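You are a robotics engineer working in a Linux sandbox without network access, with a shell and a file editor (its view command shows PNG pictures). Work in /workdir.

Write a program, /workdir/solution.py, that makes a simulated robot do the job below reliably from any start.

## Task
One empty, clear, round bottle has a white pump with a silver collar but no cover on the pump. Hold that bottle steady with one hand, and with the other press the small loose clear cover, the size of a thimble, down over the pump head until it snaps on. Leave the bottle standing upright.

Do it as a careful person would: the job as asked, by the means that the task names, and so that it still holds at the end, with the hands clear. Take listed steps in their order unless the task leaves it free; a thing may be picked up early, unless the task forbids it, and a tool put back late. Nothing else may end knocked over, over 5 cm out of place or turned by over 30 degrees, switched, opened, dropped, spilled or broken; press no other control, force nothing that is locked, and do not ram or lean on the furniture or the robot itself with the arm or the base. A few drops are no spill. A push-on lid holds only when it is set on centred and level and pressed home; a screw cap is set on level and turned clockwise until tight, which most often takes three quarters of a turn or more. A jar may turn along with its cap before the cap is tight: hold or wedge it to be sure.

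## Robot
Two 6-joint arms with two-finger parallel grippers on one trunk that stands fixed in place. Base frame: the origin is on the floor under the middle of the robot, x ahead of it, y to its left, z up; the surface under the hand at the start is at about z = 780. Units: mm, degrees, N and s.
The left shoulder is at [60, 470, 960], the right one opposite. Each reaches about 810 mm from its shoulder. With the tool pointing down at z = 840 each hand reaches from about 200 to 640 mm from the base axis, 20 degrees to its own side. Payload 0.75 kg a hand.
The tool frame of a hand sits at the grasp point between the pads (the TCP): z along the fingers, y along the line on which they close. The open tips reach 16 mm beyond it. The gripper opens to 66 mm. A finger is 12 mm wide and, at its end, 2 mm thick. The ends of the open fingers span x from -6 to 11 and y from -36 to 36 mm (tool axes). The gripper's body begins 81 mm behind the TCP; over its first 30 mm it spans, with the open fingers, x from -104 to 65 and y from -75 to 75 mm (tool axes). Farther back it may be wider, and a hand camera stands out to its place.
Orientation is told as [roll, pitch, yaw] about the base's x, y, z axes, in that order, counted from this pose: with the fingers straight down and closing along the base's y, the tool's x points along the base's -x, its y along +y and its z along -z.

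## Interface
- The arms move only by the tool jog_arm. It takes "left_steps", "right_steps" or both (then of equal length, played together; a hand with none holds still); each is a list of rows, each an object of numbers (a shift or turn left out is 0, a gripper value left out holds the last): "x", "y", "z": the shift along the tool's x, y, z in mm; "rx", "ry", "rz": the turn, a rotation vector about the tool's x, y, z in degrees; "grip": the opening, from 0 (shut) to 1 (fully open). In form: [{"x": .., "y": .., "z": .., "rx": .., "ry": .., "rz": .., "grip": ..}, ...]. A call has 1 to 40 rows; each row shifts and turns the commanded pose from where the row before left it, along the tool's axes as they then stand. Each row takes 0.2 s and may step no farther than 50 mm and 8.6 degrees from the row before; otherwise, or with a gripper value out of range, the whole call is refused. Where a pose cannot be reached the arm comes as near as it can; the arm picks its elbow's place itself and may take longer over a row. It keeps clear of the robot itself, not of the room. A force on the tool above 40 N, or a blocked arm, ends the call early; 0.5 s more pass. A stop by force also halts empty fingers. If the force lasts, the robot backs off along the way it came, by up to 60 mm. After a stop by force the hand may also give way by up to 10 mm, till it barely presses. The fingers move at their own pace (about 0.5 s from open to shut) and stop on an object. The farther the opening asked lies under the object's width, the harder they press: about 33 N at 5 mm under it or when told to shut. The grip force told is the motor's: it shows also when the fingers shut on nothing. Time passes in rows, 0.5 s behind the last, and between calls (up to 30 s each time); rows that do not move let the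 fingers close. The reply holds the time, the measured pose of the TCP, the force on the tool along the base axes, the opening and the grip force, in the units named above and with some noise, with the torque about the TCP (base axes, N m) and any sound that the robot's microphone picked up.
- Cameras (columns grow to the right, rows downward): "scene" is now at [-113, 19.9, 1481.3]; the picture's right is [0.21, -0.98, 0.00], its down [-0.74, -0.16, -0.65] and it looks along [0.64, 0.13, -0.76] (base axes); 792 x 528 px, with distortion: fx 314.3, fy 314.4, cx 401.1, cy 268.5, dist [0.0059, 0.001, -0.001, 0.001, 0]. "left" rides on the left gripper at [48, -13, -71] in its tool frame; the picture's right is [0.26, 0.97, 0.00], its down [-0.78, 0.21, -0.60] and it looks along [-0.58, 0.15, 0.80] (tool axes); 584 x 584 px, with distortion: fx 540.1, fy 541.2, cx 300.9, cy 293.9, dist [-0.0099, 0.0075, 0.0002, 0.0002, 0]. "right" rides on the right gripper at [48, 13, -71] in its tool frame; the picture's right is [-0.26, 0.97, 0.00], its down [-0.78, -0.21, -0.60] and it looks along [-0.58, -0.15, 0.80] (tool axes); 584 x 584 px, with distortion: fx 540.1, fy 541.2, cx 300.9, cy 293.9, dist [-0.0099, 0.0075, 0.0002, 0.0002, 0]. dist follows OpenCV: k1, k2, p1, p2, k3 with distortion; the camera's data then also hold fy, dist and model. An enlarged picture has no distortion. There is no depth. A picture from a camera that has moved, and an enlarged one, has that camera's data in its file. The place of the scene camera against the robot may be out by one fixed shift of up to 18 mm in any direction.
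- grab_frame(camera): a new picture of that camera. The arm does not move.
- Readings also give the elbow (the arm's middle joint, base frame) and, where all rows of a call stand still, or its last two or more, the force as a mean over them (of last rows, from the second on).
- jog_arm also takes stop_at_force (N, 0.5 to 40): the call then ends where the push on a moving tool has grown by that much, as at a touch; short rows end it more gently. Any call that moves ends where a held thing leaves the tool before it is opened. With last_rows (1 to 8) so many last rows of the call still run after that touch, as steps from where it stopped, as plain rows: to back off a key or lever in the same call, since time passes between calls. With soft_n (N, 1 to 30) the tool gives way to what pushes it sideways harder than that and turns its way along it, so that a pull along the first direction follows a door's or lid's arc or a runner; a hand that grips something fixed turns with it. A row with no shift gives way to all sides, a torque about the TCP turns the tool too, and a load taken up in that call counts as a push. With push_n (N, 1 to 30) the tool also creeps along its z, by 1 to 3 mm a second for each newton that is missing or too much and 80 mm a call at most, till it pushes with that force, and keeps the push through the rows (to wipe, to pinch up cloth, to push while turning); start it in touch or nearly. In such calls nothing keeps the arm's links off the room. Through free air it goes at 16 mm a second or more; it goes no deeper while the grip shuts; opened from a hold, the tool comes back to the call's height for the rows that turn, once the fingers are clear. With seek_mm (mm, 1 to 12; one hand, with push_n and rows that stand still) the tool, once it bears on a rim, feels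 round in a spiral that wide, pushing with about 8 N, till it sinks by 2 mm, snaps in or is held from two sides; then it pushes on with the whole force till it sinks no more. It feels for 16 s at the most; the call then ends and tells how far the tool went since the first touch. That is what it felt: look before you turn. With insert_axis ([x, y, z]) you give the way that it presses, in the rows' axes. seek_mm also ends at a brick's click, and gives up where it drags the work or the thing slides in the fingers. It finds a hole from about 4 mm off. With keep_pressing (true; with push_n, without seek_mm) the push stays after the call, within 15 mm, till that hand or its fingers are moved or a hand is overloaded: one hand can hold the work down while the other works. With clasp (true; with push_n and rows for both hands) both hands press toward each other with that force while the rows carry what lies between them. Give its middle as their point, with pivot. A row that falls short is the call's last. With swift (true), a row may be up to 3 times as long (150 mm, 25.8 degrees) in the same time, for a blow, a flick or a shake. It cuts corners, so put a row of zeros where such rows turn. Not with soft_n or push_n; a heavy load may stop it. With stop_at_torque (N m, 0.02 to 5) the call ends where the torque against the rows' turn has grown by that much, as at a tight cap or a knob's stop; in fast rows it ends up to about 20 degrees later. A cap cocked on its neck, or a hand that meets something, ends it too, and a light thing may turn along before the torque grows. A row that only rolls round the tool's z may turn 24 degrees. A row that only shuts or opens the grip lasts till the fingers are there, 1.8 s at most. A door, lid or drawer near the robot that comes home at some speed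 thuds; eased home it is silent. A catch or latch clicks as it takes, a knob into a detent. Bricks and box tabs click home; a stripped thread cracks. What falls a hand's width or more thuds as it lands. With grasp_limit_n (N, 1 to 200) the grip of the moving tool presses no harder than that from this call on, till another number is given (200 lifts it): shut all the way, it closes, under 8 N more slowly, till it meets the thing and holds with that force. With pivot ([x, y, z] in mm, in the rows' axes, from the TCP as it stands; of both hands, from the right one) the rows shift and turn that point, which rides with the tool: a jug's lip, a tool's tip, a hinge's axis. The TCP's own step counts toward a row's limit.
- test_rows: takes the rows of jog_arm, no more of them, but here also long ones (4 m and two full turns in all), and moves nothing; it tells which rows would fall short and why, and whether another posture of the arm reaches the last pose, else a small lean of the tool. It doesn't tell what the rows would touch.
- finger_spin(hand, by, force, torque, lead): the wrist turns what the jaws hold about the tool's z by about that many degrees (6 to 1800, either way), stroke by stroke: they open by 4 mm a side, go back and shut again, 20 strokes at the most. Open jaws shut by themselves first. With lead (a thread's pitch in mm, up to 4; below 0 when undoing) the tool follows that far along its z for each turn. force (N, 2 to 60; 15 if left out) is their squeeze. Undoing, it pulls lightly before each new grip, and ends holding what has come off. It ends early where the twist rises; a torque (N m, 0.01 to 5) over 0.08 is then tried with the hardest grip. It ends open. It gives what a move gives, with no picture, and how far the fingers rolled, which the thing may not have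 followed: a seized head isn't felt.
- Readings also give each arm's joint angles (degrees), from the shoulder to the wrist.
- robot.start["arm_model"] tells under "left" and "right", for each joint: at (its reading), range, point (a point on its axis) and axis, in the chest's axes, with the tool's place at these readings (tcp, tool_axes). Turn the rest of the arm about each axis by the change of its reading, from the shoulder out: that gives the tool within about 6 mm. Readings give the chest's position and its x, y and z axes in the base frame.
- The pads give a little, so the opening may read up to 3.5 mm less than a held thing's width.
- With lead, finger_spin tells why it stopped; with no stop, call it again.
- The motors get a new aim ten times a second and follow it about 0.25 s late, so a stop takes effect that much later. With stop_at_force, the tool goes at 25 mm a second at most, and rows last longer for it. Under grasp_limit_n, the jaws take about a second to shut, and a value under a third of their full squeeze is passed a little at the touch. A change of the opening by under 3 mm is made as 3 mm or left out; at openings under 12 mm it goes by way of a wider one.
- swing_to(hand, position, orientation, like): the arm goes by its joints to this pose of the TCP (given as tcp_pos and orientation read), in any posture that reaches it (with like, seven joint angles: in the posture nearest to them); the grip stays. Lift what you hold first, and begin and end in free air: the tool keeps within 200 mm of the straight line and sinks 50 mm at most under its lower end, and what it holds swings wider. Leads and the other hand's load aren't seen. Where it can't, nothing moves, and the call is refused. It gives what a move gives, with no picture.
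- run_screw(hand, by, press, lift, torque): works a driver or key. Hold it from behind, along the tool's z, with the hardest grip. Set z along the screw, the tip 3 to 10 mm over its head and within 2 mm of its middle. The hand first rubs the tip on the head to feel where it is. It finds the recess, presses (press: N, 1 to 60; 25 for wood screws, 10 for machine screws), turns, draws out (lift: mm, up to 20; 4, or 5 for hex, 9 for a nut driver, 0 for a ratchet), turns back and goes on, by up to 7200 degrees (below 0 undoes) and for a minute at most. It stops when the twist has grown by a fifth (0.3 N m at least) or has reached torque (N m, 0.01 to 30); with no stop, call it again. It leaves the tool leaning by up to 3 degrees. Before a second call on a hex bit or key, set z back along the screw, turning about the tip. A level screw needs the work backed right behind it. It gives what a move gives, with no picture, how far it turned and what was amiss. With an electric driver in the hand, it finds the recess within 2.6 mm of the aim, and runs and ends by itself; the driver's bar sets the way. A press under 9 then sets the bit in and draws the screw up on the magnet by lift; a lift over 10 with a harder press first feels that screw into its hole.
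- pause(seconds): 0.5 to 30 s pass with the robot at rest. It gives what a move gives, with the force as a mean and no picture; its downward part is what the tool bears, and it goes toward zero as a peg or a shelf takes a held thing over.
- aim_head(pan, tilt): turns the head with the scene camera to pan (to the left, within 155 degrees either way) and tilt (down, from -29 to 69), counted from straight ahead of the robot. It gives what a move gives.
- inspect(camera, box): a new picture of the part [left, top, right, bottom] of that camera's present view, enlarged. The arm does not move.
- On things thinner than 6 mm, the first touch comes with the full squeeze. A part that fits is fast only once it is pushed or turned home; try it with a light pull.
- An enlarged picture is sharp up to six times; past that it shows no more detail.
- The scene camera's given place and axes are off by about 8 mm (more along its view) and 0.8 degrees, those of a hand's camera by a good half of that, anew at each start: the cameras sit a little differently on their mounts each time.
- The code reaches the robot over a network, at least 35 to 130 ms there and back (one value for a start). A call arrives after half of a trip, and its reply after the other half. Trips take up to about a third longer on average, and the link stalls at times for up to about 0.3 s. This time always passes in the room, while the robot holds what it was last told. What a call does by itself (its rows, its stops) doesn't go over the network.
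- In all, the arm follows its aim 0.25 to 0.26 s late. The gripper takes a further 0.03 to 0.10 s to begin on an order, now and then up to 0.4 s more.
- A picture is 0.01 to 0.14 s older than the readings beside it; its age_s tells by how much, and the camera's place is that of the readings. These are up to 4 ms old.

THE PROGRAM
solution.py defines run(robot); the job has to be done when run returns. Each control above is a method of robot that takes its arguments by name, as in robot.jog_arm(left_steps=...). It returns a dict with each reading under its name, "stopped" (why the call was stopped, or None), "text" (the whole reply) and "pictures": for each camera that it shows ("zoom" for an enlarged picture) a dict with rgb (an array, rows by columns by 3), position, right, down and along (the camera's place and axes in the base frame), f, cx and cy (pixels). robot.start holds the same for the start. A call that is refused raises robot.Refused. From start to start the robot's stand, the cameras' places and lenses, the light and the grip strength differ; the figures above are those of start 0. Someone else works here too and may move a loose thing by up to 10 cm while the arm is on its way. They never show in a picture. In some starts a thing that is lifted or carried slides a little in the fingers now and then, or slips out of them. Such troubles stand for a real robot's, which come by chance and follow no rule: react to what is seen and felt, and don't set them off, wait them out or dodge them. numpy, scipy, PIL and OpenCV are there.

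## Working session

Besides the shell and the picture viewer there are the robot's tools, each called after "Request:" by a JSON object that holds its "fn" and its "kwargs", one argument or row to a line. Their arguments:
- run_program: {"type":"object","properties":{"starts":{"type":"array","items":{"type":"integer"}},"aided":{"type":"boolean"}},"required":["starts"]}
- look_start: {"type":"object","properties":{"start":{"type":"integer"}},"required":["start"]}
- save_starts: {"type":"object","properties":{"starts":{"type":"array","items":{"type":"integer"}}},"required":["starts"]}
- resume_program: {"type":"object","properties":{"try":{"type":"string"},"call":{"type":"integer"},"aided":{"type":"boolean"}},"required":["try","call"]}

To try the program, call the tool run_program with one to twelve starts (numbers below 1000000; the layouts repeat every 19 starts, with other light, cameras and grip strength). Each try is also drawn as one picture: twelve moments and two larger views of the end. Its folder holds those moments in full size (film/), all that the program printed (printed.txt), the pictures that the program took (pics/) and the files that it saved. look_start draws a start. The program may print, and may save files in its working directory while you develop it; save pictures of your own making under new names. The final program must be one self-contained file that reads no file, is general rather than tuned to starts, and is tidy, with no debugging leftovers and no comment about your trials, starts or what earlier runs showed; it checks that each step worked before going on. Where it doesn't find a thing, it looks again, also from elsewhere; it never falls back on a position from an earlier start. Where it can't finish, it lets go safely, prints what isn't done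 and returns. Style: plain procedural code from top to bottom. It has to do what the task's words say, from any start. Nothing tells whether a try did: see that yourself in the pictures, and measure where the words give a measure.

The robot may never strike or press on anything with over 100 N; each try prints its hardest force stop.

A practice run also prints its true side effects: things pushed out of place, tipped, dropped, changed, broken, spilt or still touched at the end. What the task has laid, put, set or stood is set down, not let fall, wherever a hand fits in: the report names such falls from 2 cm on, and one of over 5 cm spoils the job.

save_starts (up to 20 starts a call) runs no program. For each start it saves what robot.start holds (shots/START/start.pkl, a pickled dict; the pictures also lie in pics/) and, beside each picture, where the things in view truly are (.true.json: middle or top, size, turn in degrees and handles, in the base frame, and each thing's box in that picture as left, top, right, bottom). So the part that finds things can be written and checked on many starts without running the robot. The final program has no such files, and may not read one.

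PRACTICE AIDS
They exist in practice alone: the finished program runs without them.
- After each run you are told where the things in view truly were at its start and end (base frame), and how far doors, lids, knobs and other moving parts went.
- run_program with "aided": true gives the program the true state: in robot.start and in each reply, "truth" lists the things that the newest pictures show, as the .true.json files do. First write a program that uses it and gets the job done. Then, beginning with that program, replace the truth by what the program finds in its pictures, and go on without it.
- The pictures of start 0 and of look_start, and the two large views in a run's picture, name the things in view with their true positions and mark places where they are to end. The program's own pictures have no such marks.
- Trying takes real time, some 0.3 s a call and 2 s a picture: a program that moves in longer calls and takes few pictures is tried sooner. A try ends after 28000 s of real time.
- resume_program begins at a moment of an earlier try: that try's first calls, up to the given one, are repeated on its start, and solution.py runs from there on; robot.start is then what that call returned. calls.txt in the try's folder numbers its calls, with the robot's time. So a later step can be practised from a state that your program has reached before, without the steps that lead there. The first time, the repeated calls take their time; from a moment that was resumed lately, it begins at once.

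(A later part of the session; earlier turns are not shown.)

Request:
{"fn": "run_program", "kwargs": {
  "starts": [101,202,303,404,505,606,707,808,909,1010,1111,1212]
}}

```text
start 101: the program ran to its end; ended at 117 s after 81 calls; force stops 0; side effects: none; picture: runs/019_start101/film.png
truly, at the start (base frame, mm): round bottle middle [550.0, -70.0, 843.0], turned -90.0 degrees; treatment pump middle [550.0, -70.0, 853.0], turned -90.0 degrees; clear round bottle pump head middle [550.0, -70.0, 925.0], slid to -0.0 (shut 0.0, open 5.0); overcap middle [390.0, -100.0, 794.0], turned -90.0 degrees; round bottle middle [567.0, 111.0, 799.0], turned 2.0 degrees; round bottle middle [605.0, 111.0, 799.0], turned 2.0 degrees; round bottle middle [643.0, 112.0, 799.0], turned 1.0 degrees; round bottle middle [680.0, 114.0, 799.0], turned -179.0 degrees; overcap middle [677.0, -447.0, 927.0], turned -90.0 degrees; overcap middle [553.0, 435.0, 914.0], turned -78.0 degrees; clear square bottle pump head middle [553.0, 435.0, 916.0], slid to -0.0 (shut 0.0, open 5.0); drip tray middle [625.0, -395.0, 791.0], turned -90.0 degrees; treatment pump middle [677.0, -447.0, 857.0], turned -90.0 degrees; short treatment pump middle [553.0, 435.0, 848.0], turned -78.0 degrees; square bottle middle [553.0, 435.0, 838.0], turned -78.0 degrees; lotion sample bottle middle [677.0, -447.0, 846.0], turned -90.0 degrees
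truly, at the end (base frame, mm): round bottle middle [551.0, -67.0, 843.0], turned -86.0 degrees; treatment pump middle [551.0, -67.0, 853.0], turned -86.0 degrees; short treatment pump middle [553.0, 435.0, 848.0], turned -78.0 degrees; overcap middle [551.0, -67.0, 923.0], turned -63.0 degrees; clear round bottle pump head middle [551.0, -67.0, 925.0], slid to -0.0 (shut 0.0, open 5.0); square bottle middle [553.0, 435.0, 838.0], turned -78.0 degrees; round bottle middle [567.0, 111.0, 799.0], turned 2.0 degrees; round bottle middle [605.0, 111.0, 799.0], turned 2.0 degrees; slim bottle middle [645.0, 410.0, 854.0], turned -90.0 degrees; clear lotion sample bottle pump head middle [677.0, -447.0, 929.0], slid to -0.0 (shut 0.0, open 5.0); drip tray middle [625.0, -395.0, 791.0], turned -90.0 degrees; slim bottle middle [635.0, 475.0, 854.0], turned -90.0 degrees; treatment pump middle [677.0, -447.0, 857.0], turned -90.0 degrees; round bottle middle [643.0, 112.0, 799.0], turned 1.0 degrees; overcap middle [640.0, 545.0, 946.0], turned -90.0 degrees; brown slim bottle pump head middle [640.0, 545.0, 948.0], slid to -0.0 (shut 0.0, open 5.0)
truly, parts that move: clear round bottle pump head slides from 0 (shut) to 5 (open) mm: -0 at the start, -0 to -0 on the way, -0 at the end; clear square bottle pump head slides from 0 (shut) to 5 (open) mm: -0 at the start, -0 to -0 on the way, -0 at the end; clear lotion sample bottle pump head slides from 0 (shut) to 5 (open) mm: -0 at the start, -0 to -0 on the way, -0 at the end; brown slim bottle pump head slides from 0 (shut) to 5 (open) mm: -0 at the start, -0 to -0 on the way, -0 at the end
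Done: the cover is on and the bottle stands.

start 202: the program ran to its end; ended at 122 s after 85 calls; force stops 0; side effects: none; picture: runs/019_start202/film.png
truly, at the start (base frame, mm): round bottle middle [550.0, -70.0, 843.0], turned -90.0 degrees; treatment pump middle [550.0, -70.0, 853.0], turned -90.0 degrees; overcap middle [390.0, -100.0, 794.0], turned -90.0 degrees; clear round bottle pump head middle [550.0, -70.0, 925.0], slid to -0.0 (shut 0.0, open 5.0); round bottle middle [567.0, 111.0, 799.0], turned 2.0 degrees; round bottle middle [605.0, 111.0, 799.0], turned 2.0 degrees; round bottle middle [643.0, 112.0, 799.0], turned 1.0 degrees
truly, at the end (base frame, mm): round bottle middle [550.0, -70.0, 843.0], turned -90.0 degrees; treatment pump middle [550.0, -70.0, 853.0], turned -90.0 degrees; overcap middle [550.0, -70.0, 923.0], turned -60.0 degrees; short treatment pump middle [553.0, 435.0, 848.0], turned -78.0 degrees; clear round bottle pump head middle [550.0, -70.0, 925.0], slid to -0.0 (shut 0.0, open 5.0); square bottle middle [553.0, 435.0, 838.0], turned -78.0 degrees; round bottle middle [567.0, 111.0, 799.0], turned 2.0 degrees; round bottle middle [605.0, 111.0, 799.0], turned 2.0 degrees; slim bottle middle [645.0, 410.0, 854.0], turned -90.0 degrees; slim bottle middle [635.0, 475.0, 854.0], turned -90.0 degrees; drip tray middle [625.0, -395.0, 791.0], turned -90.0 degrees; round bottle middle [643.0, 112.0, 799.0], turned 1.0 degrees; treatment pump middle [677.0, -447.0, 857.0], turned -90.0 degrees; brown slim bottle pump head middle [640.0, 545.0, 948.0], slid to -0.0 (shut 0.0, open 5.0)
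truly, parts that move: clear round bottle pump head slides from 0 (shut) to 5 (open) mm: -0 at the start, -0 to -0 on the way, -0 at the end; clear lotion sample bottle pump head slides from 0 (shut) to 5 (open) mm: -0 at the start, -0 to -0 on the way, -0 at the end; brown slim bottle pump head slides from 0 (shut) to 5 (open) mm: -0 at the start, -0 to -0 on the way, -0 at the end
Done: the cover is on and the bottle stands.

start 303: the program ran to its end; ended at 126 s after 86 calls; force stops 0; side effects: none; picture: runs/019_start303/film.png
truly, at the start (base frame, mm): round bottle middle [500.0, -70.0, 843.0], turned -90.0 degrees; treatment pump middle [500.0, -70.0, 853.0], turned -90.0 degrees; clear round bottle pump head middle [500.0, -70.0, 925.0], slid to -0.0 (shut 0.0, open 5.0); overcap middle [340.0, -100.0, 794.0], turned -90.0 degrees; round bottle middle [517.0, 111.0, 799.0], turned 2.0 degrees; round bottle middle [555.0, 111.0, 799.0], turned 2.0 degrees; round bottle middle [593.0, 112.0, 799.0], turned 1.0 degrees; overcap middle [627.0, -447.0, 927.0], turned -90.0 degrees; clear lotion sample bottle pump head middle [627.0, -447.0, 929.0], slid to -0.0 (shut 0.0, open 5.0); drip tray middle [575.0, -395.0, 791.0], turned -90.0 degrees; treatment pump middle [627.0, -447.0, 857.0], turned -90.0 degrees; round bottle middle [630.0, 114.0, 799.0], turned -179.0 degrees; short treatment pump middle [503.0, 435.0, 848.0], turned -78.0 degrees; lotion sample bottle middle [627.0, -447.0, 846.0], turned -90.0 degrees; square bottle middle [503.0, 435.0, 838.0], turned -78.0 degrees; slim bottle middle [595.0, 410.0, 854.0], turned -90.0 degrees
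truly, at the end (base frame, mm): round bottle middle [500.0, -67.0, 843.0], turned -91.0 degrees; treatment pump middle [500.0, -67.0, 853.0], turned -91.0 degrees; overcap middle [500.0, -67.0, 924.0], turned -67.0 degrees; clear round bottle pump head middle [500.0, -67.0, 925.0], slid to -0.0 (shut 0.0, open 5.0); short treatment pump middle [503.0, 435.0, 848.0], turned -78.0 degrees; square bottle middle [503.0, 435.0, 838.0], turned -78.0 degrees; round bottle middle [517.0, 111.0, 799.0], turned 2.0 degrees; slim bottle middle [595.0, 410.0, 854.0], turned -90.0 degrees; round bottle middle [555.0, 111.0, 799.0], turned 2.0 degrees; overcap middle [627.0, -447.0, 927.0], turned -90.0 degrees; clear lotion sample bottle pump head middle [627.0, -447.0, 929.0], slid to -0.0 (shut 0.0, open 5.0); treatment pump middle [627.0, -447.0, 857.0], turned -90.0 degrees; drip tray middle [575.0, -395.0, 791.0], turned -90.0 degrees; slim bottle middle [585.0, 475.0, 854.0], turned -90.0 degrees; round bottle middle [593.0, 112.0, 799.0], turned 1.0 degrees; overcap middle [590.0, 545.0, 946.0], turned -90.0 degrees
truly, parts that move: clear round bottle pump head slides from 0 (shut) to 5 (open) mm: -0 at the start, -0 to -0 on the way, -0 at the end; clear lotion sample bottle pump head slides from 0 (shut) to 5 (open) mm: -0 at the start, -0 to -0 on the way, -0 at the end; brown slim bottle pump head slides from 0 (shut) to 5 (open) mm: -0 at the start, -0 to -0 on the way, -0 at the end
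Done: the cover is on and the bottle stands.

start 404: the program ran to its end; ended at 121 s after 82 calls; force stops 0; side effects: none; picture: runs/019_start404/film.png
truly, at the start (base frame, mm): round bottle middle [500.0, -70.0, 843.0], turned -90.0 degrees; treatment pump middle [500.0, -70.0, 853.0], turned -90.0 degrees; clear round bottle pump head middle [500.0, -70.0, 925.0], slid to -0.0 (shut 0.0, open 5.0); overcap middle [340.0, -100.0, 794.0], turned -90.0 degrees; round bottle middle [517.0, 111.0, 799.0], turned 2.0 degrees; round bottle middle [555.0, 111.0, 799.0], turned 2.0 degrees; round bottle middle [593.0, 112.0, 799.0], turned 1.0 degrees; round bottle middle [630.0, 114.0, 799.0], turned -179.0 degrees; overcap middle [503.0, 435.0, 914.0], turned -78.0 degrees; clear square bottle pump head middle [503.0, 435.0, 916.0], slid to -0.0 (shut 0.0, open 5.0); short treatment pump middle [503.0, 435.0, 848.0], turned -78.0 degrees
truly, at the end (base frame, mm): round bottle middle [503.0, -69.0, 843.0], turned -89.0 degrees; treatment pump middle [503.0, -69.0, 853.0], turned -89.0 degrees; overcap middle [503.0, -69.0, 923.0], turned -62.0 degrees; clear round bottle pump head middle [503.0, -69.0, 925.0], slid to -0.0 (shut 0.0, open 5.0); square bottle middle [503.0, 435.0, 838.0], turned -78.0 degrees; round bottle middle [517.0, 111.0, 799.0], turned 2.0 degrees; round bottle middle [555.0, 111.0, 799.0], turned 2.0 degrees; slim bottle middle [595.0, 410.0, 854.0], turned -90.0 degrees; treatment pump middle [627.0, -447.0, 857.0], turned -90.0 degrees; drip tray middle [575.0, -395.0, 791.0], turned -90.0 degrees; round bottle middle [593.0, 112.0, 799.0], turned 1.0 degrees; overcap middle [590.0, 545.0, 946.0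], turned -90.0 degrees; brown slim bottle pump head middle [590.0, 545.0, 948.0], slid to -0.0 (shut 0.0, open 5.0); lotion sample bottle middle [627.0, -447.0, 846.0], turned -90.0 degrees; round bottle middle [630.0, 114.0, 799.0], turned -179.0 degrees
truly, parts that move: clear round bottle pump head slides from 0 (shut) to 5 (open) mm: -0 at the start, -0 to -0 on the way, -0 at the end; clear square bottle pump head slides from 0 (shut) to 5 (open) mm: -0 at the start, -0 to -0 on the way, -0 at the end; clear lotion sample bottle pump head slides from 0 (shut) to 5 (open) mm: -0 at the start, -0 to -0 on the way, -0 at the end; brown slim bottle pump head slides from 0 (shut) to 5 (open) mm: -0 at the start, -0 to -0 on the way, -0 at the end
Done: the cover is on and the bottle stands.

start 505: the program ran to its end; ended at 119 s after 83 calls; force stops 0; side effects: none; picture: runs/019_start505/film.png
truly, at the start (base frame, mm): round bottle middle [500.0, -70.0, 843.0], turned -90.0 degrees; treatment pump middle [500.0, -70.0, 853.0], turned -90.0 degrees; clear round bottle pump head middle [500.0, -70.0, 925.0], slid to -0.0 (shut 0.0, open 5.0); overcap middle [340.0, -100.0, 794.0], turned -90.0 degrees; round bottle middle [517.0, 111.0, 799.0], turned 2.0 degrees; round bottle middle [555.0, 111.0, 799.0], turned 2.0 degrees; round bottle middle [593.0, 112.0, 799.0], turned 1.0 degrees; round bottle middle [630.0, 114.0, 799.0], turned -179.0 degrees
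truly, at the end (base frame, mm): round bottle middle [502.0, -70.0, 843.0], turned -90.0 degrees; treatment pump middle [502.0, -70.0, 853.0], turned -90.0 degrees; clear square bottle pump head middle [503.0, 435.0, 916.0], slid to -0.0 (shut 0.0, open 5.0); overcap middle [502.0, -70.0, 923.0], turned -56.0 degrees; clear round bottle pump head middle [502.0, -70.0, 925.0], slid to -0.0 (shut 0.0, open 5.0); square bottle middle [503.0, 435.0, 838.0], turned -78.0 degrees; round bottle middle [517.0, 111.0, 799.0], turned 2.0 degrees; slim bottle middle [595.0, 410.0, 854.0], turned -90.0 degrees; round bottle middle [555.0, 111.0, 799.0], turned 2.0 degrees; overcap middle [627.0, -447.0, 927.0], turned -90.0 degrees; clear lotion sample bottle pump head middle [627.0, -447.0, 929.0], slid to -0.0 (shut 0.0, open 5.0); treatment pump middle [627.0, -447.0, 857.0], turned -90.0 degrees; drip tray middle [575.0, -395.0, 791.0], turned -90.0 degrees; slim bottle middle [585.0, 475.0, 854.0], turned -90.0 degrees; brown slim bottle pump head middle [590.0, 545.0, 948.0], slid to -0.0 (shut 0.0, open 5.0); round bottle middle [593.0, 112.0, 799.0], turned 1.0 degrees
truly, parts that move: clear round bottle pump head slides from 0 (shut) to 5 (open) mm: -0 at the start, -0 to -0 on the way, -0 at the end; clear lotion sample bottle pump head slides from 0 (shut) to 5 (open) mm: -0 at the start, -0 to -0 on the way, -0 at the end; brown slim bottle pump head slides from 0 (shut) to 5 (open) mm: -0 at the start, -0 to -0 on the way, -0 at the end; clear square bottle pump head slides from 0 (shut) to 5 (open) mm: -0 at the start, -0 to -0 on the way, -0 at the end
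Done: the cover is on and the bottle stands.

start 606: the program ran to its end; ended at 122 s after 84 calls; force stops 0; side effects: none; picture: runs/019_start606/film.png
truly, at the start (base frame, mm): round bottle middle [500.0, -70.0, 843.0], turned -90.0 degrees; treatment pump middle [500.0, -70.0, 853.0], turned -90.0 degrees; clear round bottle pump head middle [500.0, -70.0, 925.0], slid to -0.0 (shut 0.0, open 5.0); round bottle middle [517.0, 111.0, 799.0], turned 2.0 degrees; overcap middle [340.0, -100.0, 794.0], turned -90.0 degrees; round bottle middle [555.0, 111.0, 799.0], turned 2.0 degrees; round bottle middle [593.0, 112.0, 799.0], turned 1.0 degrees; round bottle middle [630.0, 114.0, 799.0], turned -179.0 degrees; overcap middle [503.0, 435.0, 914.0], turned -78.0 degrees; clear square bottle pump head middle [503.0, 435.0, 916.0], slid to -0.0 (shut 0.0, open 5.0); short treatment pump middle [503.0, 435.0, 848.0], turned -78.0 degrees; square bottle middle [503.0, 435.0, 838.0], turned -78.0 degrees; slim bottle middle [595.0, 410.0, 854.0], turned -90.0 degrees
truly, at the end (base frame, mm): round bottle middle [502.0, -69.0, 843.0], turned -89.0 degrees; treatment pump middle [502.0, -69.0, 853.0], turned -89.0 degrees; short treatment pump middle [503.0, 435.0, 848.0], turned -78.0 degrees; overcap middle [502.0, -69.0, 923.0], turned -61.0 degrees; clear round bottle pump head middle [502.0, -69.0, 925.0], slid to -0.0 (shut 0.0, open 5.0); square bottle middle [503.0, 435.0, 838.0], turned -78.0 degrees; round bottle middle [517.0, 111.0, 799.0], turned 2.0 degrees; slim bottle middle [595.0, 410.0, 854.0], turned -90.0 degrees; round bottle middle [555.0, 111.0, 799.0], turned 2.0 degrees; overcap middle [627.0, -447.0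, 927.0], turned -90.0 degrees; clear lotion sample bottle pump head middle [627.0, -447.0, 929.0], slid to -0.0 (shut 0.0, open 5.0); treatment pump middle [627.0, -447.0, 857.0], turned -90.0 degrees; drip tray middle [575.0, -395.0, 791.0], turned -90.0 degrees; slim bottle middle [585.0, 475.0, 854.0], turned -90.0 degrees; round bottle middle [593.0, 112.0, 799.0], turned 1.0 degrees; overcap middle [590.0, 545.0, 946.0], turned -90.0 degrees
truly, parts that move: clear round bottle pump head slides from 0 (shut) to 5 (open) mm: -0 at the start, -0 to -0 on the way, -0 at the end; clear square bottle pump head slides from 0 (shut) to 5 (open) mm: -0 at the start, -0 to -0 on the way, -0 at the end; clear lotion sample bottle pump head slides from 0 (shut) to 5 (open) mm: -0 at the start, -0 to -0 on the way, -0 at the end; brown slim bottle pump head slides from 0 (shut) to 5 (open) mm: -0 at the start, -0 to -0 on the way, -0 at the end
Done: the cover is on and the bottle stands.

start 707: the program ran to its end; ended at 158 s after 105 calls; force stops 0; side effects: none; picture: runs/019_start707/film.png
truly, at the start (base frame, mm): round bottle middle [500.0, -20.0, 843.0], turned -90.0 degrees; treatment pump middle [500.0, -20.0, 853.0], turned -90.0 degrees; clear round bottle pump head middle [500.0, -20.0, 925.0], slid to -0.0 (shut 0.0, open 5.0); overcap middle [340.0, -50.0, 794.0], turned -90.0 degrees; round bottle middle [517.0, 161.0, 799.0], turned 2.0 degrees; round bottle middle [555.0, 161.0, 799.0], turned 2.0 degrees; round bottle middle [593.0, 162.0, 799.0], turned 1.0 degrees; round bottle middle [630.0, 164.0, 799.0], turned -179.0 degrees; overcap middle [627.0, -397.0, 927.0], turned -90.0 degrees; clear lotion sample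 bottle pump head middle [627.0, -397.0, 929.0], slid to -0.0 (shut 0.0, open 5.0); overcap middle [503.0, 485.0, 914.0], turned -78.0 degrees; clear square bottle pump head middle [503.0, 485.0, 916.0], slid to -0.0 (shut 0.0, open 5.0); drip tray middle [575.0, -345.0, 791.0], turned -90.0 degrees; short treatment pump middle [503.0, 485.0, 848.0], turned -78.0 degrees; treatment pump middle [627.0, -397.0, 857.0], turned -90.0 degrees
truly, at the end (base frame, mm): round bottle middle [502.0, -19.0, 843.0], turned -90.0 degrees; treatment pump middle [502.0, -19.0, 853.0], turned -90.0 degrees; short treatment pump middle [503.0, 485.0, 848.0], turned -78.0 degrees; overcap middle [502.0, -19.0, 923.0], turned -54.0 degrees; clear round bottle pump head middle [502.0, -19.0, 925.0], slid to -0.0 (shut 0.0, open 5.0); round bottle middle [517.0, 161.0, 799.0], turned 2.0 degrees; square bottle middle [503.0, 485.0, 838.0], turned -78.0 degrees; round bottle middle [555.0, 161.0, 799.0], turned 2.0 degrees; overcap middle [627.0, -397.0, 927.0], turned -90.0 degrees; clear lotion sample bottle pump head middle [627.0, -397.0, 929.0], slid to -0.0 (shut 0.0, open 5.0); treatment pump middle [627.0, -397.0, 857.0], turned -90.0 degrees; drip tray middle [575.0, -345.0, 791.0], turned -90.0 degrees; round bottle middle [593.0, 162.0, 799.0], turned 1.0 degrees; slim bottle middle [595.0, 460.0, 854.0], turned -90.0 degrees; lotion sample bottle middle [627.0, -397.0, 846.0], turned -90.0 degrees; round bottle middle [630.0, 164.0, 799.0], turned -179.0 degrees
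truly, parts that move: clear round bottle pump head slides from 0 (shut) to 5 (open) mm: -0 at the start, -0 to -0 on the way, -0 at the end; clear lotion sample bottle pump head slides from 0 (shut) to 5 (open) mm: -0 at the start, -0 to -0 on the way, -0 at the end; clear square bottle pump head slides from 0 (shut) to 5 (open) mm: -0 at the start, -0 to -0 on the way, -0 at the end; brown slim bottle pump head slides from 0 (shut) to 5 (open) mm: -0 at the start, -0 to -0 on the way, -0 at the end
Done: the cover is on and the bottle stands.

start 808: the program ran to its end; ended at 130 s after 90 calls; force stops 0; side effects: none; picture: runs/019_start808/film.png
truly, at the start (base frame, mm): round bottle middle [500.0, -20.0, 843.0], turned -90.0 degrees; treatment pump middle [500.0, -20.0, 853.0], turned -90.0 degrees; clear round bottle pump head middle [500.0, -20.0, 925.0], slid to -0.0 (shut 0.0, open 5.0); overcap middle [340.0, -50.0, 794.0], turned -90.0 degrees; round bottle middle [517.0, 161.0, 799.0], turned 2.0 degrees; round bottle middle [555.0, 161.0, 799.0], turned 2.0 degrees; drip tray middle [575.0, -345.0, 791.0], turned -90.0 degrees; overcap middle [627.0, -397.0, 927.0], turned -90.0 degrees; clear lotion sample bottle pump head middle [627.0, -397.0, 929.0], slid to -0.0 (shut 0.0, open 5.0); treatment pump middle [627.0, -397.0, 857.0], turned -90.0 degrees; round bottle middle [593.0, 162.0, 799.0], turned 1.0 degrees; lotion sample bottle middle [627.0, -397.0, 846.0], turned -90.0 degrees
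truly, at the end (base frame, mm): round bottle middle [502.0, -19.0, 843.0], turned -92.0 degrees; treatment pump middle [502.0, -19.0, 853.0], turned -92.0 degrees; short treatment pump middle [503.0, 485.0, 848.0], turned -78.0 degrees; overcap middle [502.0, -19.0, 923.0], turned -56.0 degrees; clear round bottle pump head middle [502.0, -19.0, 925.0], slid to -0.0 (shut 0.0, open 5.0); round bottle middle [517.0, 161.0, 799.0], turned 2.0 degrees; overcap middle [627.0, -397.0, 927.0], turned -90.0 degrees; clear lotion sample bottle pump head middle [627.0, -397.0, 929.0], slid to -0.0 (shut 0.0, open 5.0); square bottle middle [503.0, 485.0, 838.0], turned -78.0 degrees; round bottle middle [555.0, 161.0, 799.0], turned 2.0 degrees; treatment pump middle [627.0, -397.0, 857.0], turned -90.0 degrees; drip tray middle [575.0, -345.0, 791.0], turned -90.0 degrees; round bottle middle [593.0, 162.0, 799.0], turned 1.0 degrees; lotion sample bottle middle [627.0, -397.0, 846.0], turned -90.0 degrees; slim bottle middle [595.0, 460.0, 854.0], turned -90.0 degrees; round bottle middle [630.0, 164.0, 799.0], turned -179.0 degrees
truly, parts that move: clear round bottle pump head slides from 0 (shut) to 5 (open) mm: -0 at the start, -0 to -0 on the way, -0 at the end; clear lotion sample bottle pump head slides from 0 (shut) to 5 (open) mm: -0 at the start, -0 to -0 on the way, -0 at the end; clear square bottle pump head slides from 0 (shut) to 5 (open) mm: -0 at the start, -0 to -0 on the way, -0 at the end; brown slim bottle pump head slides from 0 (shut) to 5 (open) mm: -0 at the start, -0 to -0 on the way, -0 at the end
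Done: the cover is on and the bottle stands.

start 909: the program ran to its end; ended at 116 s after 82 calls; force stops 0; side effects: none; picture: runs/019_start909/film.png
truly, at the start (base frame, mm): round bottle middle [500.0, -70.0, 843.0], turned -90.0 degrees; treatment pump middle [500.0, -70.0, 853.0], turned -90.0 degrees; clear round bottle pump head middle [500.0, -70.0, 925.0], slid to -0.0 (shut 0.0, open 5.0); overcap middle [340.0, -100.0, 794.0], turned -90.0 degrees; round bottle middle [517.0, 111.0, 799.0], turned 2.0 degrees; clear lotion sample bottle pump head middle [627.0, -447.0, 929.0], slid to -0.0 (shut 0.0, open 5.0); round bottle middle [555.0, 111.0, 799.0], turned 2.0 degrees; drip tray middle [575.0, -395.0, 791.0], turned -90.0 degrees; treatment pump middle [627.0, -447.0, 857.0], turned -90.0 degrees; round bottle middle [593.0, 112.0, 799.0], turned 1.0 degrees; lotion sample bottle middle [627.0, -447.0, 846.0], turned -90.0 degrees; round bottle middle [630.0, 114.0, 799.0], turned -179.0 degrees
truly, at the end (base frame, mm): round bottle middle [503.0, -68.0, 843.0], turned -88.0 degrees; treatment pump middle [503.0, -68.0, 853.0], turned -88.0 degrees; clear square bottle pump head middle [503.0, 435.0, 916.0], slid to -0.0 (shut 0.0, open 5.0); short treatment pump middle [503.0, 435.0, 848.0], turned -78.0 degrees; overcap middle [503.0, -68.0, 923.0], turned -53.0 degrees; clear round bottle pump head middle [503.0, -68.0, 925.0], slid to -0.0 (shut 0.0, open 5.0); square bottle middle [503.0, 435.0, 838.0], turned -78.0 degrees; round bottle middle [517.0, 111.0, 799.0], turned 2.0 degrees; slim bottle middle [595.0, 410.0, 854.0], turned -90.0 degrees; round bottle middle [555.0, 111.0, 799.0], turned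 2.0 degrees; slim bottle middle [585.0, 475.0, 854.0], turned -90.0 degrees; drip tray middle [575.0, -395.0, 791.0], turned -90.0 degrees; round bottle middle [593.0, 112.0, 799.0], turned 1.0 degrees; overcap middle [590.0, 545.0, 946.0], turned -90.0 degrees; brown slim bottle pump head middle [590.0, 545.0, 948.0], slid to -0.0 (shut 0.0, open 5.0); medium treatment pump middle [590.0, 545.0, 864.0], turned -90.0 degrees
truly, parts that move: clear round bottle pump head slides from 0 (shut) to 5 (open) mm: -0 at the start, -0 to -0 on the way, -0 at the end; clear lotion sample bottle pump head slides from 0 (shut) to 5 (open) mm: -0 at the start, -0 to -0 on the way, -0 at the end; brown slim bottle pump head slides from 0 (shut) to 5 (open) mm: -0 at the start, -0 to -0 on the way, -0 at the end; clear square bottle pump head slides from 0 (shut) to 5 (open) mm: -0 at the start, -0 to -0 on the way, -0 at the end
Done: the cover is on and the bottle stands.

start 1010: the program ran to its end; ended at 126 s after 85 calls; force stops 0; side effects: none; picture: runs/019_start1010/film.png
truly, at the start (base frame, mm): round bottle middle [550.0, -70.0, 843.0], turned -90.0 degrees; treatment pump middle [550.0, -70.0, 853.0], turned -90.0 degrees; overcap middle [390.0, -100.0, 794.0], turned -90.0 degrees; clear round bottle pump head middle [550.0, -70.0, 925.0], slid to -0.0 (shut 0.0, open 5.0); round bottle middle [567.0, 111.0, 799.0], turned 2.0 degrees; round bottle middle [605.0, 111.0, 799.0], turned 2.0 degrees; round bottle middle [643.0, 112.0, 799.0], turned 1.0 degrees; drip tray middle [625.0, -395.0, 791.0], turned -90.0 degrees; overcap middle [553.0, 435.0, 914.0], turned -78.0 degrees; clear square bottle pump head middle [553.0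, 435.0, 916.0], slid to -0.0 (shut 0.0, open 5.0); round bottle middle [680.0, 114.0, 799.0], turned -179.0 degrees; treatment pump middle [677.0, -447.0, 857.0], turned -90.0 degrees; short treatment pump middle [553.0, 435.0, 848.0], turned -78.0 degrees; lotion sample bottle middle [677.0, -447.0, 846.0], turned -90.0 degrees; square bottle middle [553.0, 435.0, 838.0], turned -78.0 degrees
truly, at the end (base frame, mm): round bottle middle [550.0, -70.0, 843.0], turned -90.0 degrees; treatment pump middle [550.0, -70.0, 853.0], turned -90.0 degrees; short treatment pump middle [553.0, 435.0, 848.0], turned -78.0 degrees; overcap middle [550.0, -70.0, 924.0], turned -63.0 degrees; clear round bottle pump head middle [550.0, -70.0, 925.0], slid to -0.0 (shut 0.0, open 5.0); square bottle middle [553.0, 435.0, 838.0], turned -78.0 degrees; round bottle middle [567.0, 111.0, 799.0], turned 2.0 degrees; slim bottle middle [645.0, 410.0, 854.0], turned -90.0 degrees; round bottle middle [605.0, 111.0, 799.0], turned 2.0 degrees; overcap middle [677.0, -447.0, 927.0], turned -90.0 degrees; clear lotion sample bottle pump head middle [677.0, -447.0, 929.0], slid to -0.0 (shut 0.0, open 5.0); drip tray middle [625.0, -395.0, 791.0], turned -90.0 degrees; treatment pump middle [677.0, -447.0, 857.0], turned -90.0 degrees; slim bottle middle [635.0, 475.0, 854.0], turned -90.0 degrees; overcap middle [640.0, 545.0, 946.0], turned -90.0 degrees; brown slim bottle pump head middle [640.0, 545.0, 948.0], slid to -0.0 (shut 0.0, open 5.0)
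truly, parts that move: clear round bottle pump head slides from 0 (shut) to 5 (open) mm: -0 at the start, -0 to -0 on the way, -0 at the end; clear square bottle pump head slides from 0 (shut) to 5 (open) mm: -0 at the start, -0 to -0 on the way, -0 at the end; clear lotion sample bottle pump head slides from 0 (shut) to 5 (open) mm: -0 at the start, -0 to -0 on the way, -0 at the end; brown slim bottle pump head slides from 0 (shut) to 5 (open) mm: -0 at the start, -0 to -0 on the way, -0 at the end
Done: the cover is on and the bottle stands.

start 1111: the program ran to its end; ended at 128 s after 83 calls; force stops 0; side effects: none; picture: runs/019_start1111/film.png
truly, at the start (base frame, mm): round bottle middle [550.0, -70.0, 843.0], turned -90.0 degrees; treatment pump middle [550.0, -70.0, 853.0], turned -90.0 degrees; clear round bottle pump head middle [550.0, -70.0, 925.0], slid to -0.0 (shut 0.0, open 5.0); overcap middle [390.0, -100.0, 794.0], turned -90.0 degrees; round bottle middle [567.0, 111.0, 799.0], turned 2.0 degrees; round bottle middle [605.0, 111.0, 799.0], turned 2.0 degrees; round bottle middle [643.0, 112.0, 799.0], turned 1.0 degrees; round bottle middle [680.0, 114.0, 799.0], turned -179.0 degrees; overcap middle [553.0, 435.0, 914.0], turned -78.0 degrees; clear square bottle pump head middle [553.0, 435.0, 916.0], slid to -0.0 (shut 0.0, open 5.0); short treatment pump middle [553.0, 435.0, 848.0], turned -78.0 degrees; square bottle middle [553.0, 435.0, 838.0], turned -78.0 degrees
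truly, at the end (base frame, mm): round bottle middle [550.0, -69.0, 843.0], turned -90.0 degrees; treatment pump middle [550.0, -69.0, 853.0], turned -90.0 degrees; overcap middle [550.0, -69.0, 923.0], turned -60.0 degrees; clear round bottle pump head middle [550.0, -69.0, 925.0], slid to -0.0 (shut 0.0, open 5.0); short treatment pump middle [553.0, 435.0, 848.0], turned -78.0 degrees; square bottle middle [553.0, 435.0, 838.0], turned -78.0 degrees; round bottle middle [567.0, 111.0, 799.0], turned 2.0 degrees; round bottle middle [605.0, 111.0, 799.0], turned 2.0 degrees; slim bottle middle [645.0, 410.0, 854.0], turned -90.0 degrees; overcap middle [677.0, -447.0, 927.0], turned -90.0 degrees; drip tray middle [625.0, -395.0, 791.0], turned -90.0 degrees; treatment pump middle [677.0, -447.0, 857.0], turned -90.0 degrees; round bottle middle [643.0, 112.0, 799.0], turned 1.0 degrees
truly, parts that move: clear round bottle pump head slides from 0 (shut) to 5 (open) mm: -0 at the start, -0 to -0 on the way, -0 at the end; clear square bottle pump head slides from 0 (shut) to 5 (open) mm: -0 at the start, -0 to -0 on the way, -0 at the end; clear lotion sample bottle pump head slides from 0 (shut) to 5 (open) mm: -0 at the start, -0 to -0 on the way, -0 at the end
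Done: the cover is on and the bottle stands.

start 1212: the program ran to its end; ended at 146 s after 98 calls; force stops 0; side effects: none; picture: runs/019_start1212/film.png
truly, at the start (base frame, mm): round bottle middle [500.0, -20.0, 843.0], turned -90.0 degrees; treatment pump middle [500.0, -20.0, 853.0], turned -90.0 degrees; clear round bottle pump head middle [500.0, -20.0, 925.0], slid to -0.0 (shut 0.0, open 5.0); overcap middle [340.0, -50.0, 794.0], turned -90.0 degrees; round bottle middle [517.0, 161.0, 799.0], turned 2.0 degrees; round bottle middle [555.0, 161.0, 799.0], turned 2.0 degrees; overcap middle [627.0, -397.0, 927.0], turned -90.0 degrees; clear lotion sample bottle pump head middle [627.0, -397.0, 929.0], slid to -0.0 (shut 0.0, open 5.0); treatment pump middle [627.0, -397.0, 857.0], turned -90.0 degrees; round bottle middle [593.0, 162.0, 799.0], turned 1.0 degrees
truly, at the end (base frame, mm): round bottle middle [500.0, -19.0, 843.0], turned -89.0 degrees; treatment pump middle [500.0, -19.0, 853.0], turned -89.0 degrees; overcap middle [500.0, -19.0, 924.0], turned -61.0 degrees; clear round bottle pump head middle [500.0, -19.0, 925.0], slid to -0.0 (shut 0.0, open 5.0); round bottle middle [517.0, 161.0, 799.0], turned 2.0 degrees; round bottle middle [555.0, 161.0, 799.0], turned 2.0 degrees; overcap middle [627.0, -397.0, 927.0], turned -90.0 degrees; clear lotion sample bottle pump head middle [627.0, -397.0, 929.0], slid to -0.0 (shut 0.0, open 5.0); square bottle middle [503.0, 485.0, 838.0], turned -78.0 degrees; treatment pump middle [627.0, -397.0, 857.0], turned -90.0 degrees; drip tray middle [575.0, -345.0, 791.0], turned -90.0 degrees; round bottle middle [593.0, 162.0, 799.0], turned 1.0 degrees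; lotion sample bottle middle [627.0, -397.0, 846.0], turned -90.0 degrees; slim bottle middle [595.0, 460.0, 854.0], turned -90.0 degrees; round bottle middle [630.0, 164.0, 799.0], turned -179.0 degrees
truly, parts that move: clear round bottle pump head slides from 0 (shut) to 5 (open) mm: -0 at the start, -0 to -0 on the way, -0 at the end; clear lotion sample bottle pump head slides from 0 (shut) to 5 (open) mm: -0 at the start, -0 to -0 on the way, -0 at the end; clear square bottle pump head slides from 0 (shut) to 5 (open) mm: -0 at the start, -0 to -0 on the way, -0 at the end
Done: the cover is on and the bottle stands.
```

View /workdir/runs/019_start707/film.png

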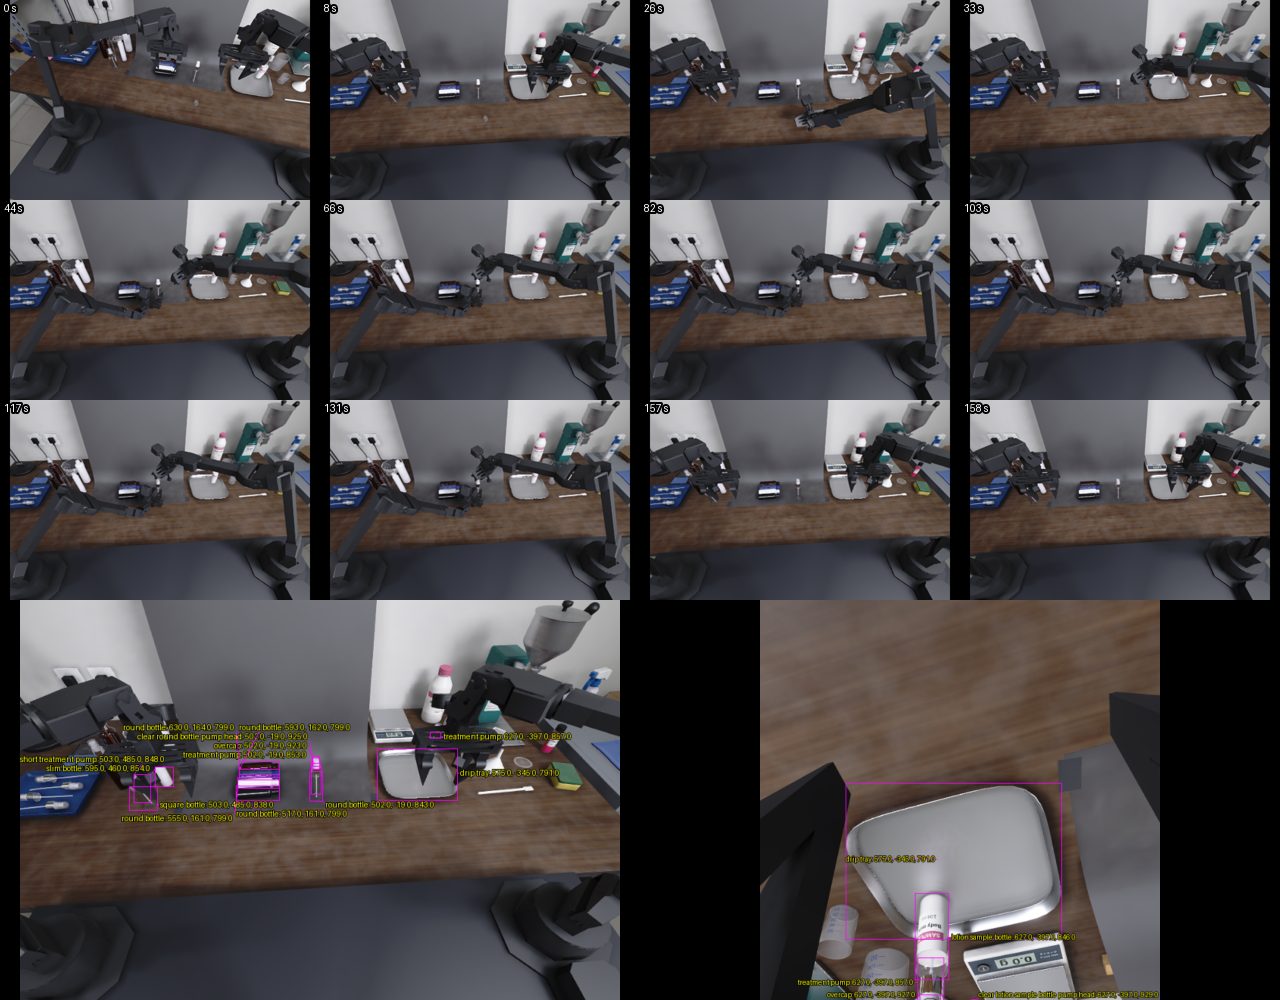

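```bash
cd /workdir && ls runs/019_start707 runs/019_start707/pics | head -80; cut -c1-170 runs/019_start707/calls.txt
```

```text
runs/019_start707:
calls.txt
film
film.png
pics
printed.txt
solution.py

runs/019_start707/pics:
000_left.json
000_left.png
000_right.json
000_right.png
000_scene.json
000_scene.png
007_scene.json
007_scene.png
008_zoom.json
008_zoom.png
010_scene.json
010_scene.png
011_zoom.json
011_zoom.png
013_right.json
013_right.png
016_right.json
016_right.png
018_right.json
018_right.png
020_right.json
020_right.png
023_right.json
023_right.png
029_scene.json
029_scene.png
030_zoom.json
030_zoom.png
034_left.json
034_left.png
036_left.json
036_left.png
039_left.json
039_left.png
041_left.json
041_left.png
045_right.json
045_right.png
047_right.json
047_right.png
050_right.json
050_right.png
052_right.json
052_right.png
058_right.json
058_right.png
061_right.json
061_right.png
063_right.json
063_right.png
069_right.json
069_right.png
075_right.json
075_right.png
081_right.json
081_right.png
084_right.json
084_right.png
087_right.json
087_right.png
090_right.json
090_right.png
113_right.json
113_right.png
125_scene.json
125_scene.png
126_zoom.json
126_zoom.png
1 1.5 s jog_arm
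2 3.5 s jog_arm
3 4.7 s jog_arm
4 6.9 s jog_arm
5 8.1 s aim_head
6 8.2 s grab_frame
7 8.3 s inspect
8 10.0 s aim_head
9 10.1 s grab_frame
10 10.2 s inspect
11 13.6 s jog_arm
12 13.6 s grab_frame
13 17.2 s jog_arm
14 17.2 s grab_frame
15 19.4 s jog_arm
16 19.4 s grab_frame
17 21.3 s jog_arm
18 21.4 s grab_frame
19 26.0 s jog_arm
20 26.1 s grab_frame
21 27.9 s jog_arm
22 30.1 s jog_arm
23 31.9 s jog_arm
24 33.0 s aim_head
25 33.0 s grab_frame
26 33.1 s inspect
27 36.9 s jog_arm
28 38.4 s jog_arm
29 38.5 s grab_frame
30 42.1 s jog_arm
31 42.1 s grab_frame
32 44.3 s jog_arm
33 44.4 s grab_frame
34 46.0 s jog_arm
35 46.1 s grab_frame
36 49.4 s jog_arm
37 50.6 s jog_arm
38 50.6 s grab_frame
39 53.4 s jog_arm
40 53.5 s grab_frame
41 58.2 s jog_arm
42 58.3 s grab_frame
43 62.3 s jog_arm
44 62.3 s grab_frame
45 65.7 s jog_arm
46 66.9 s jog_arm
47 68.8 s jog_arm
48 70.0 s jog_arm
49 70.1 s grab_frame
50 73.3 s jog_arm
51 73.4 s grab_frame
52 77.5 s jog_arm
53 77.6 s grab_frame
54 81.7 s jog_arm
55 82.9 s jog_arm
56 84.1 s jog_arm
57 85.3 s jog_arm
58 85.3 s grab_frame
59 88.5 s jog_arm
60 89.7 s jog_arm
61 90.8 s jog_arm
62 92.0 s jog_arm
63 92.1 s grab_frame
64 95.9 s jog_arm
65 97.1 s jog_arm
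66 98.3 s jog_arm
67 99.5 s jog_arm
68 99.6 s grab_frame
69 102.9 s jog_arm
70 103.0 s grab_frame
71 106.3 s jog_arm
72 107.5 s jog_arm
73 107.5 s grab_frame
74 109.2 s jog_arm
75 109.3 s grab_frame
76 111.5 s jog_arm
77 114.9 s jog_arm
78 117.3 s jog_arm
79 118.7 s jog_arm
80 120.7 s jog_arm
81 121.8 s jog_arm
82 123.0 s jog_arm
83 124.2 s jog_arm
84 126.6 s jog_arm
85 128.2 s jog_arm
86 129.8 s jog_arm
87 131.4 s jog_arm
88 132.9 s jog_arm
89 134.5 s jog_arm
90 136.5 s jog_arm
91 138.1 s jog_arm
92 139.5 s jog_arm
93 140.8 s jog_arm
94 140.9 s grab_frame
95 142.7 s jog_arm
96 144.3 s jog_arm
97 145.5 s jog_arm
98 148.3 s jog_arm
99 149.7 s jog_arm
100 151.2 s jog_arm
101 153.4 s jog_arm
102 157.2 s jog_arm
103 158.2 s aim_head
104 158.3 s grab_frame
105 158.4 s inspect
```

```bash
cd /workdir && cat > dev/ends.py <<'EOF'
import sys, glob, os, cv2, numpy as np
run=sys.argv[1]
tiles=[]
for d in sorted(glob.glob(f'runs/{run}_start*'), key=lambda s:int(s.split('start')[1])):
    r=sorted(glob.glob(d+'/pics/*_right.png'))[-1]
    im=cv2.imread(r)
    h,w=im.shape[:2]
    t=cv2.resize(im[80:480,100:500],(320,320),interpolation=cv2.INTER_AREA)
    cv2.putText(t,d.split('start')[1],(4,16),0,0.55,(0,255,255),1)
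    tiles.append(t)
while len(tiles)%4: tiles.append(0*tiles[0])
cv2.imwrite('/tmp/ends.png',np.vstack([np.hstack(tiles[i:i+4]) for i in range(0,len(tiles),4)]))
EOF
python3 dev/ends.py 019
```

```text
(no output)
```

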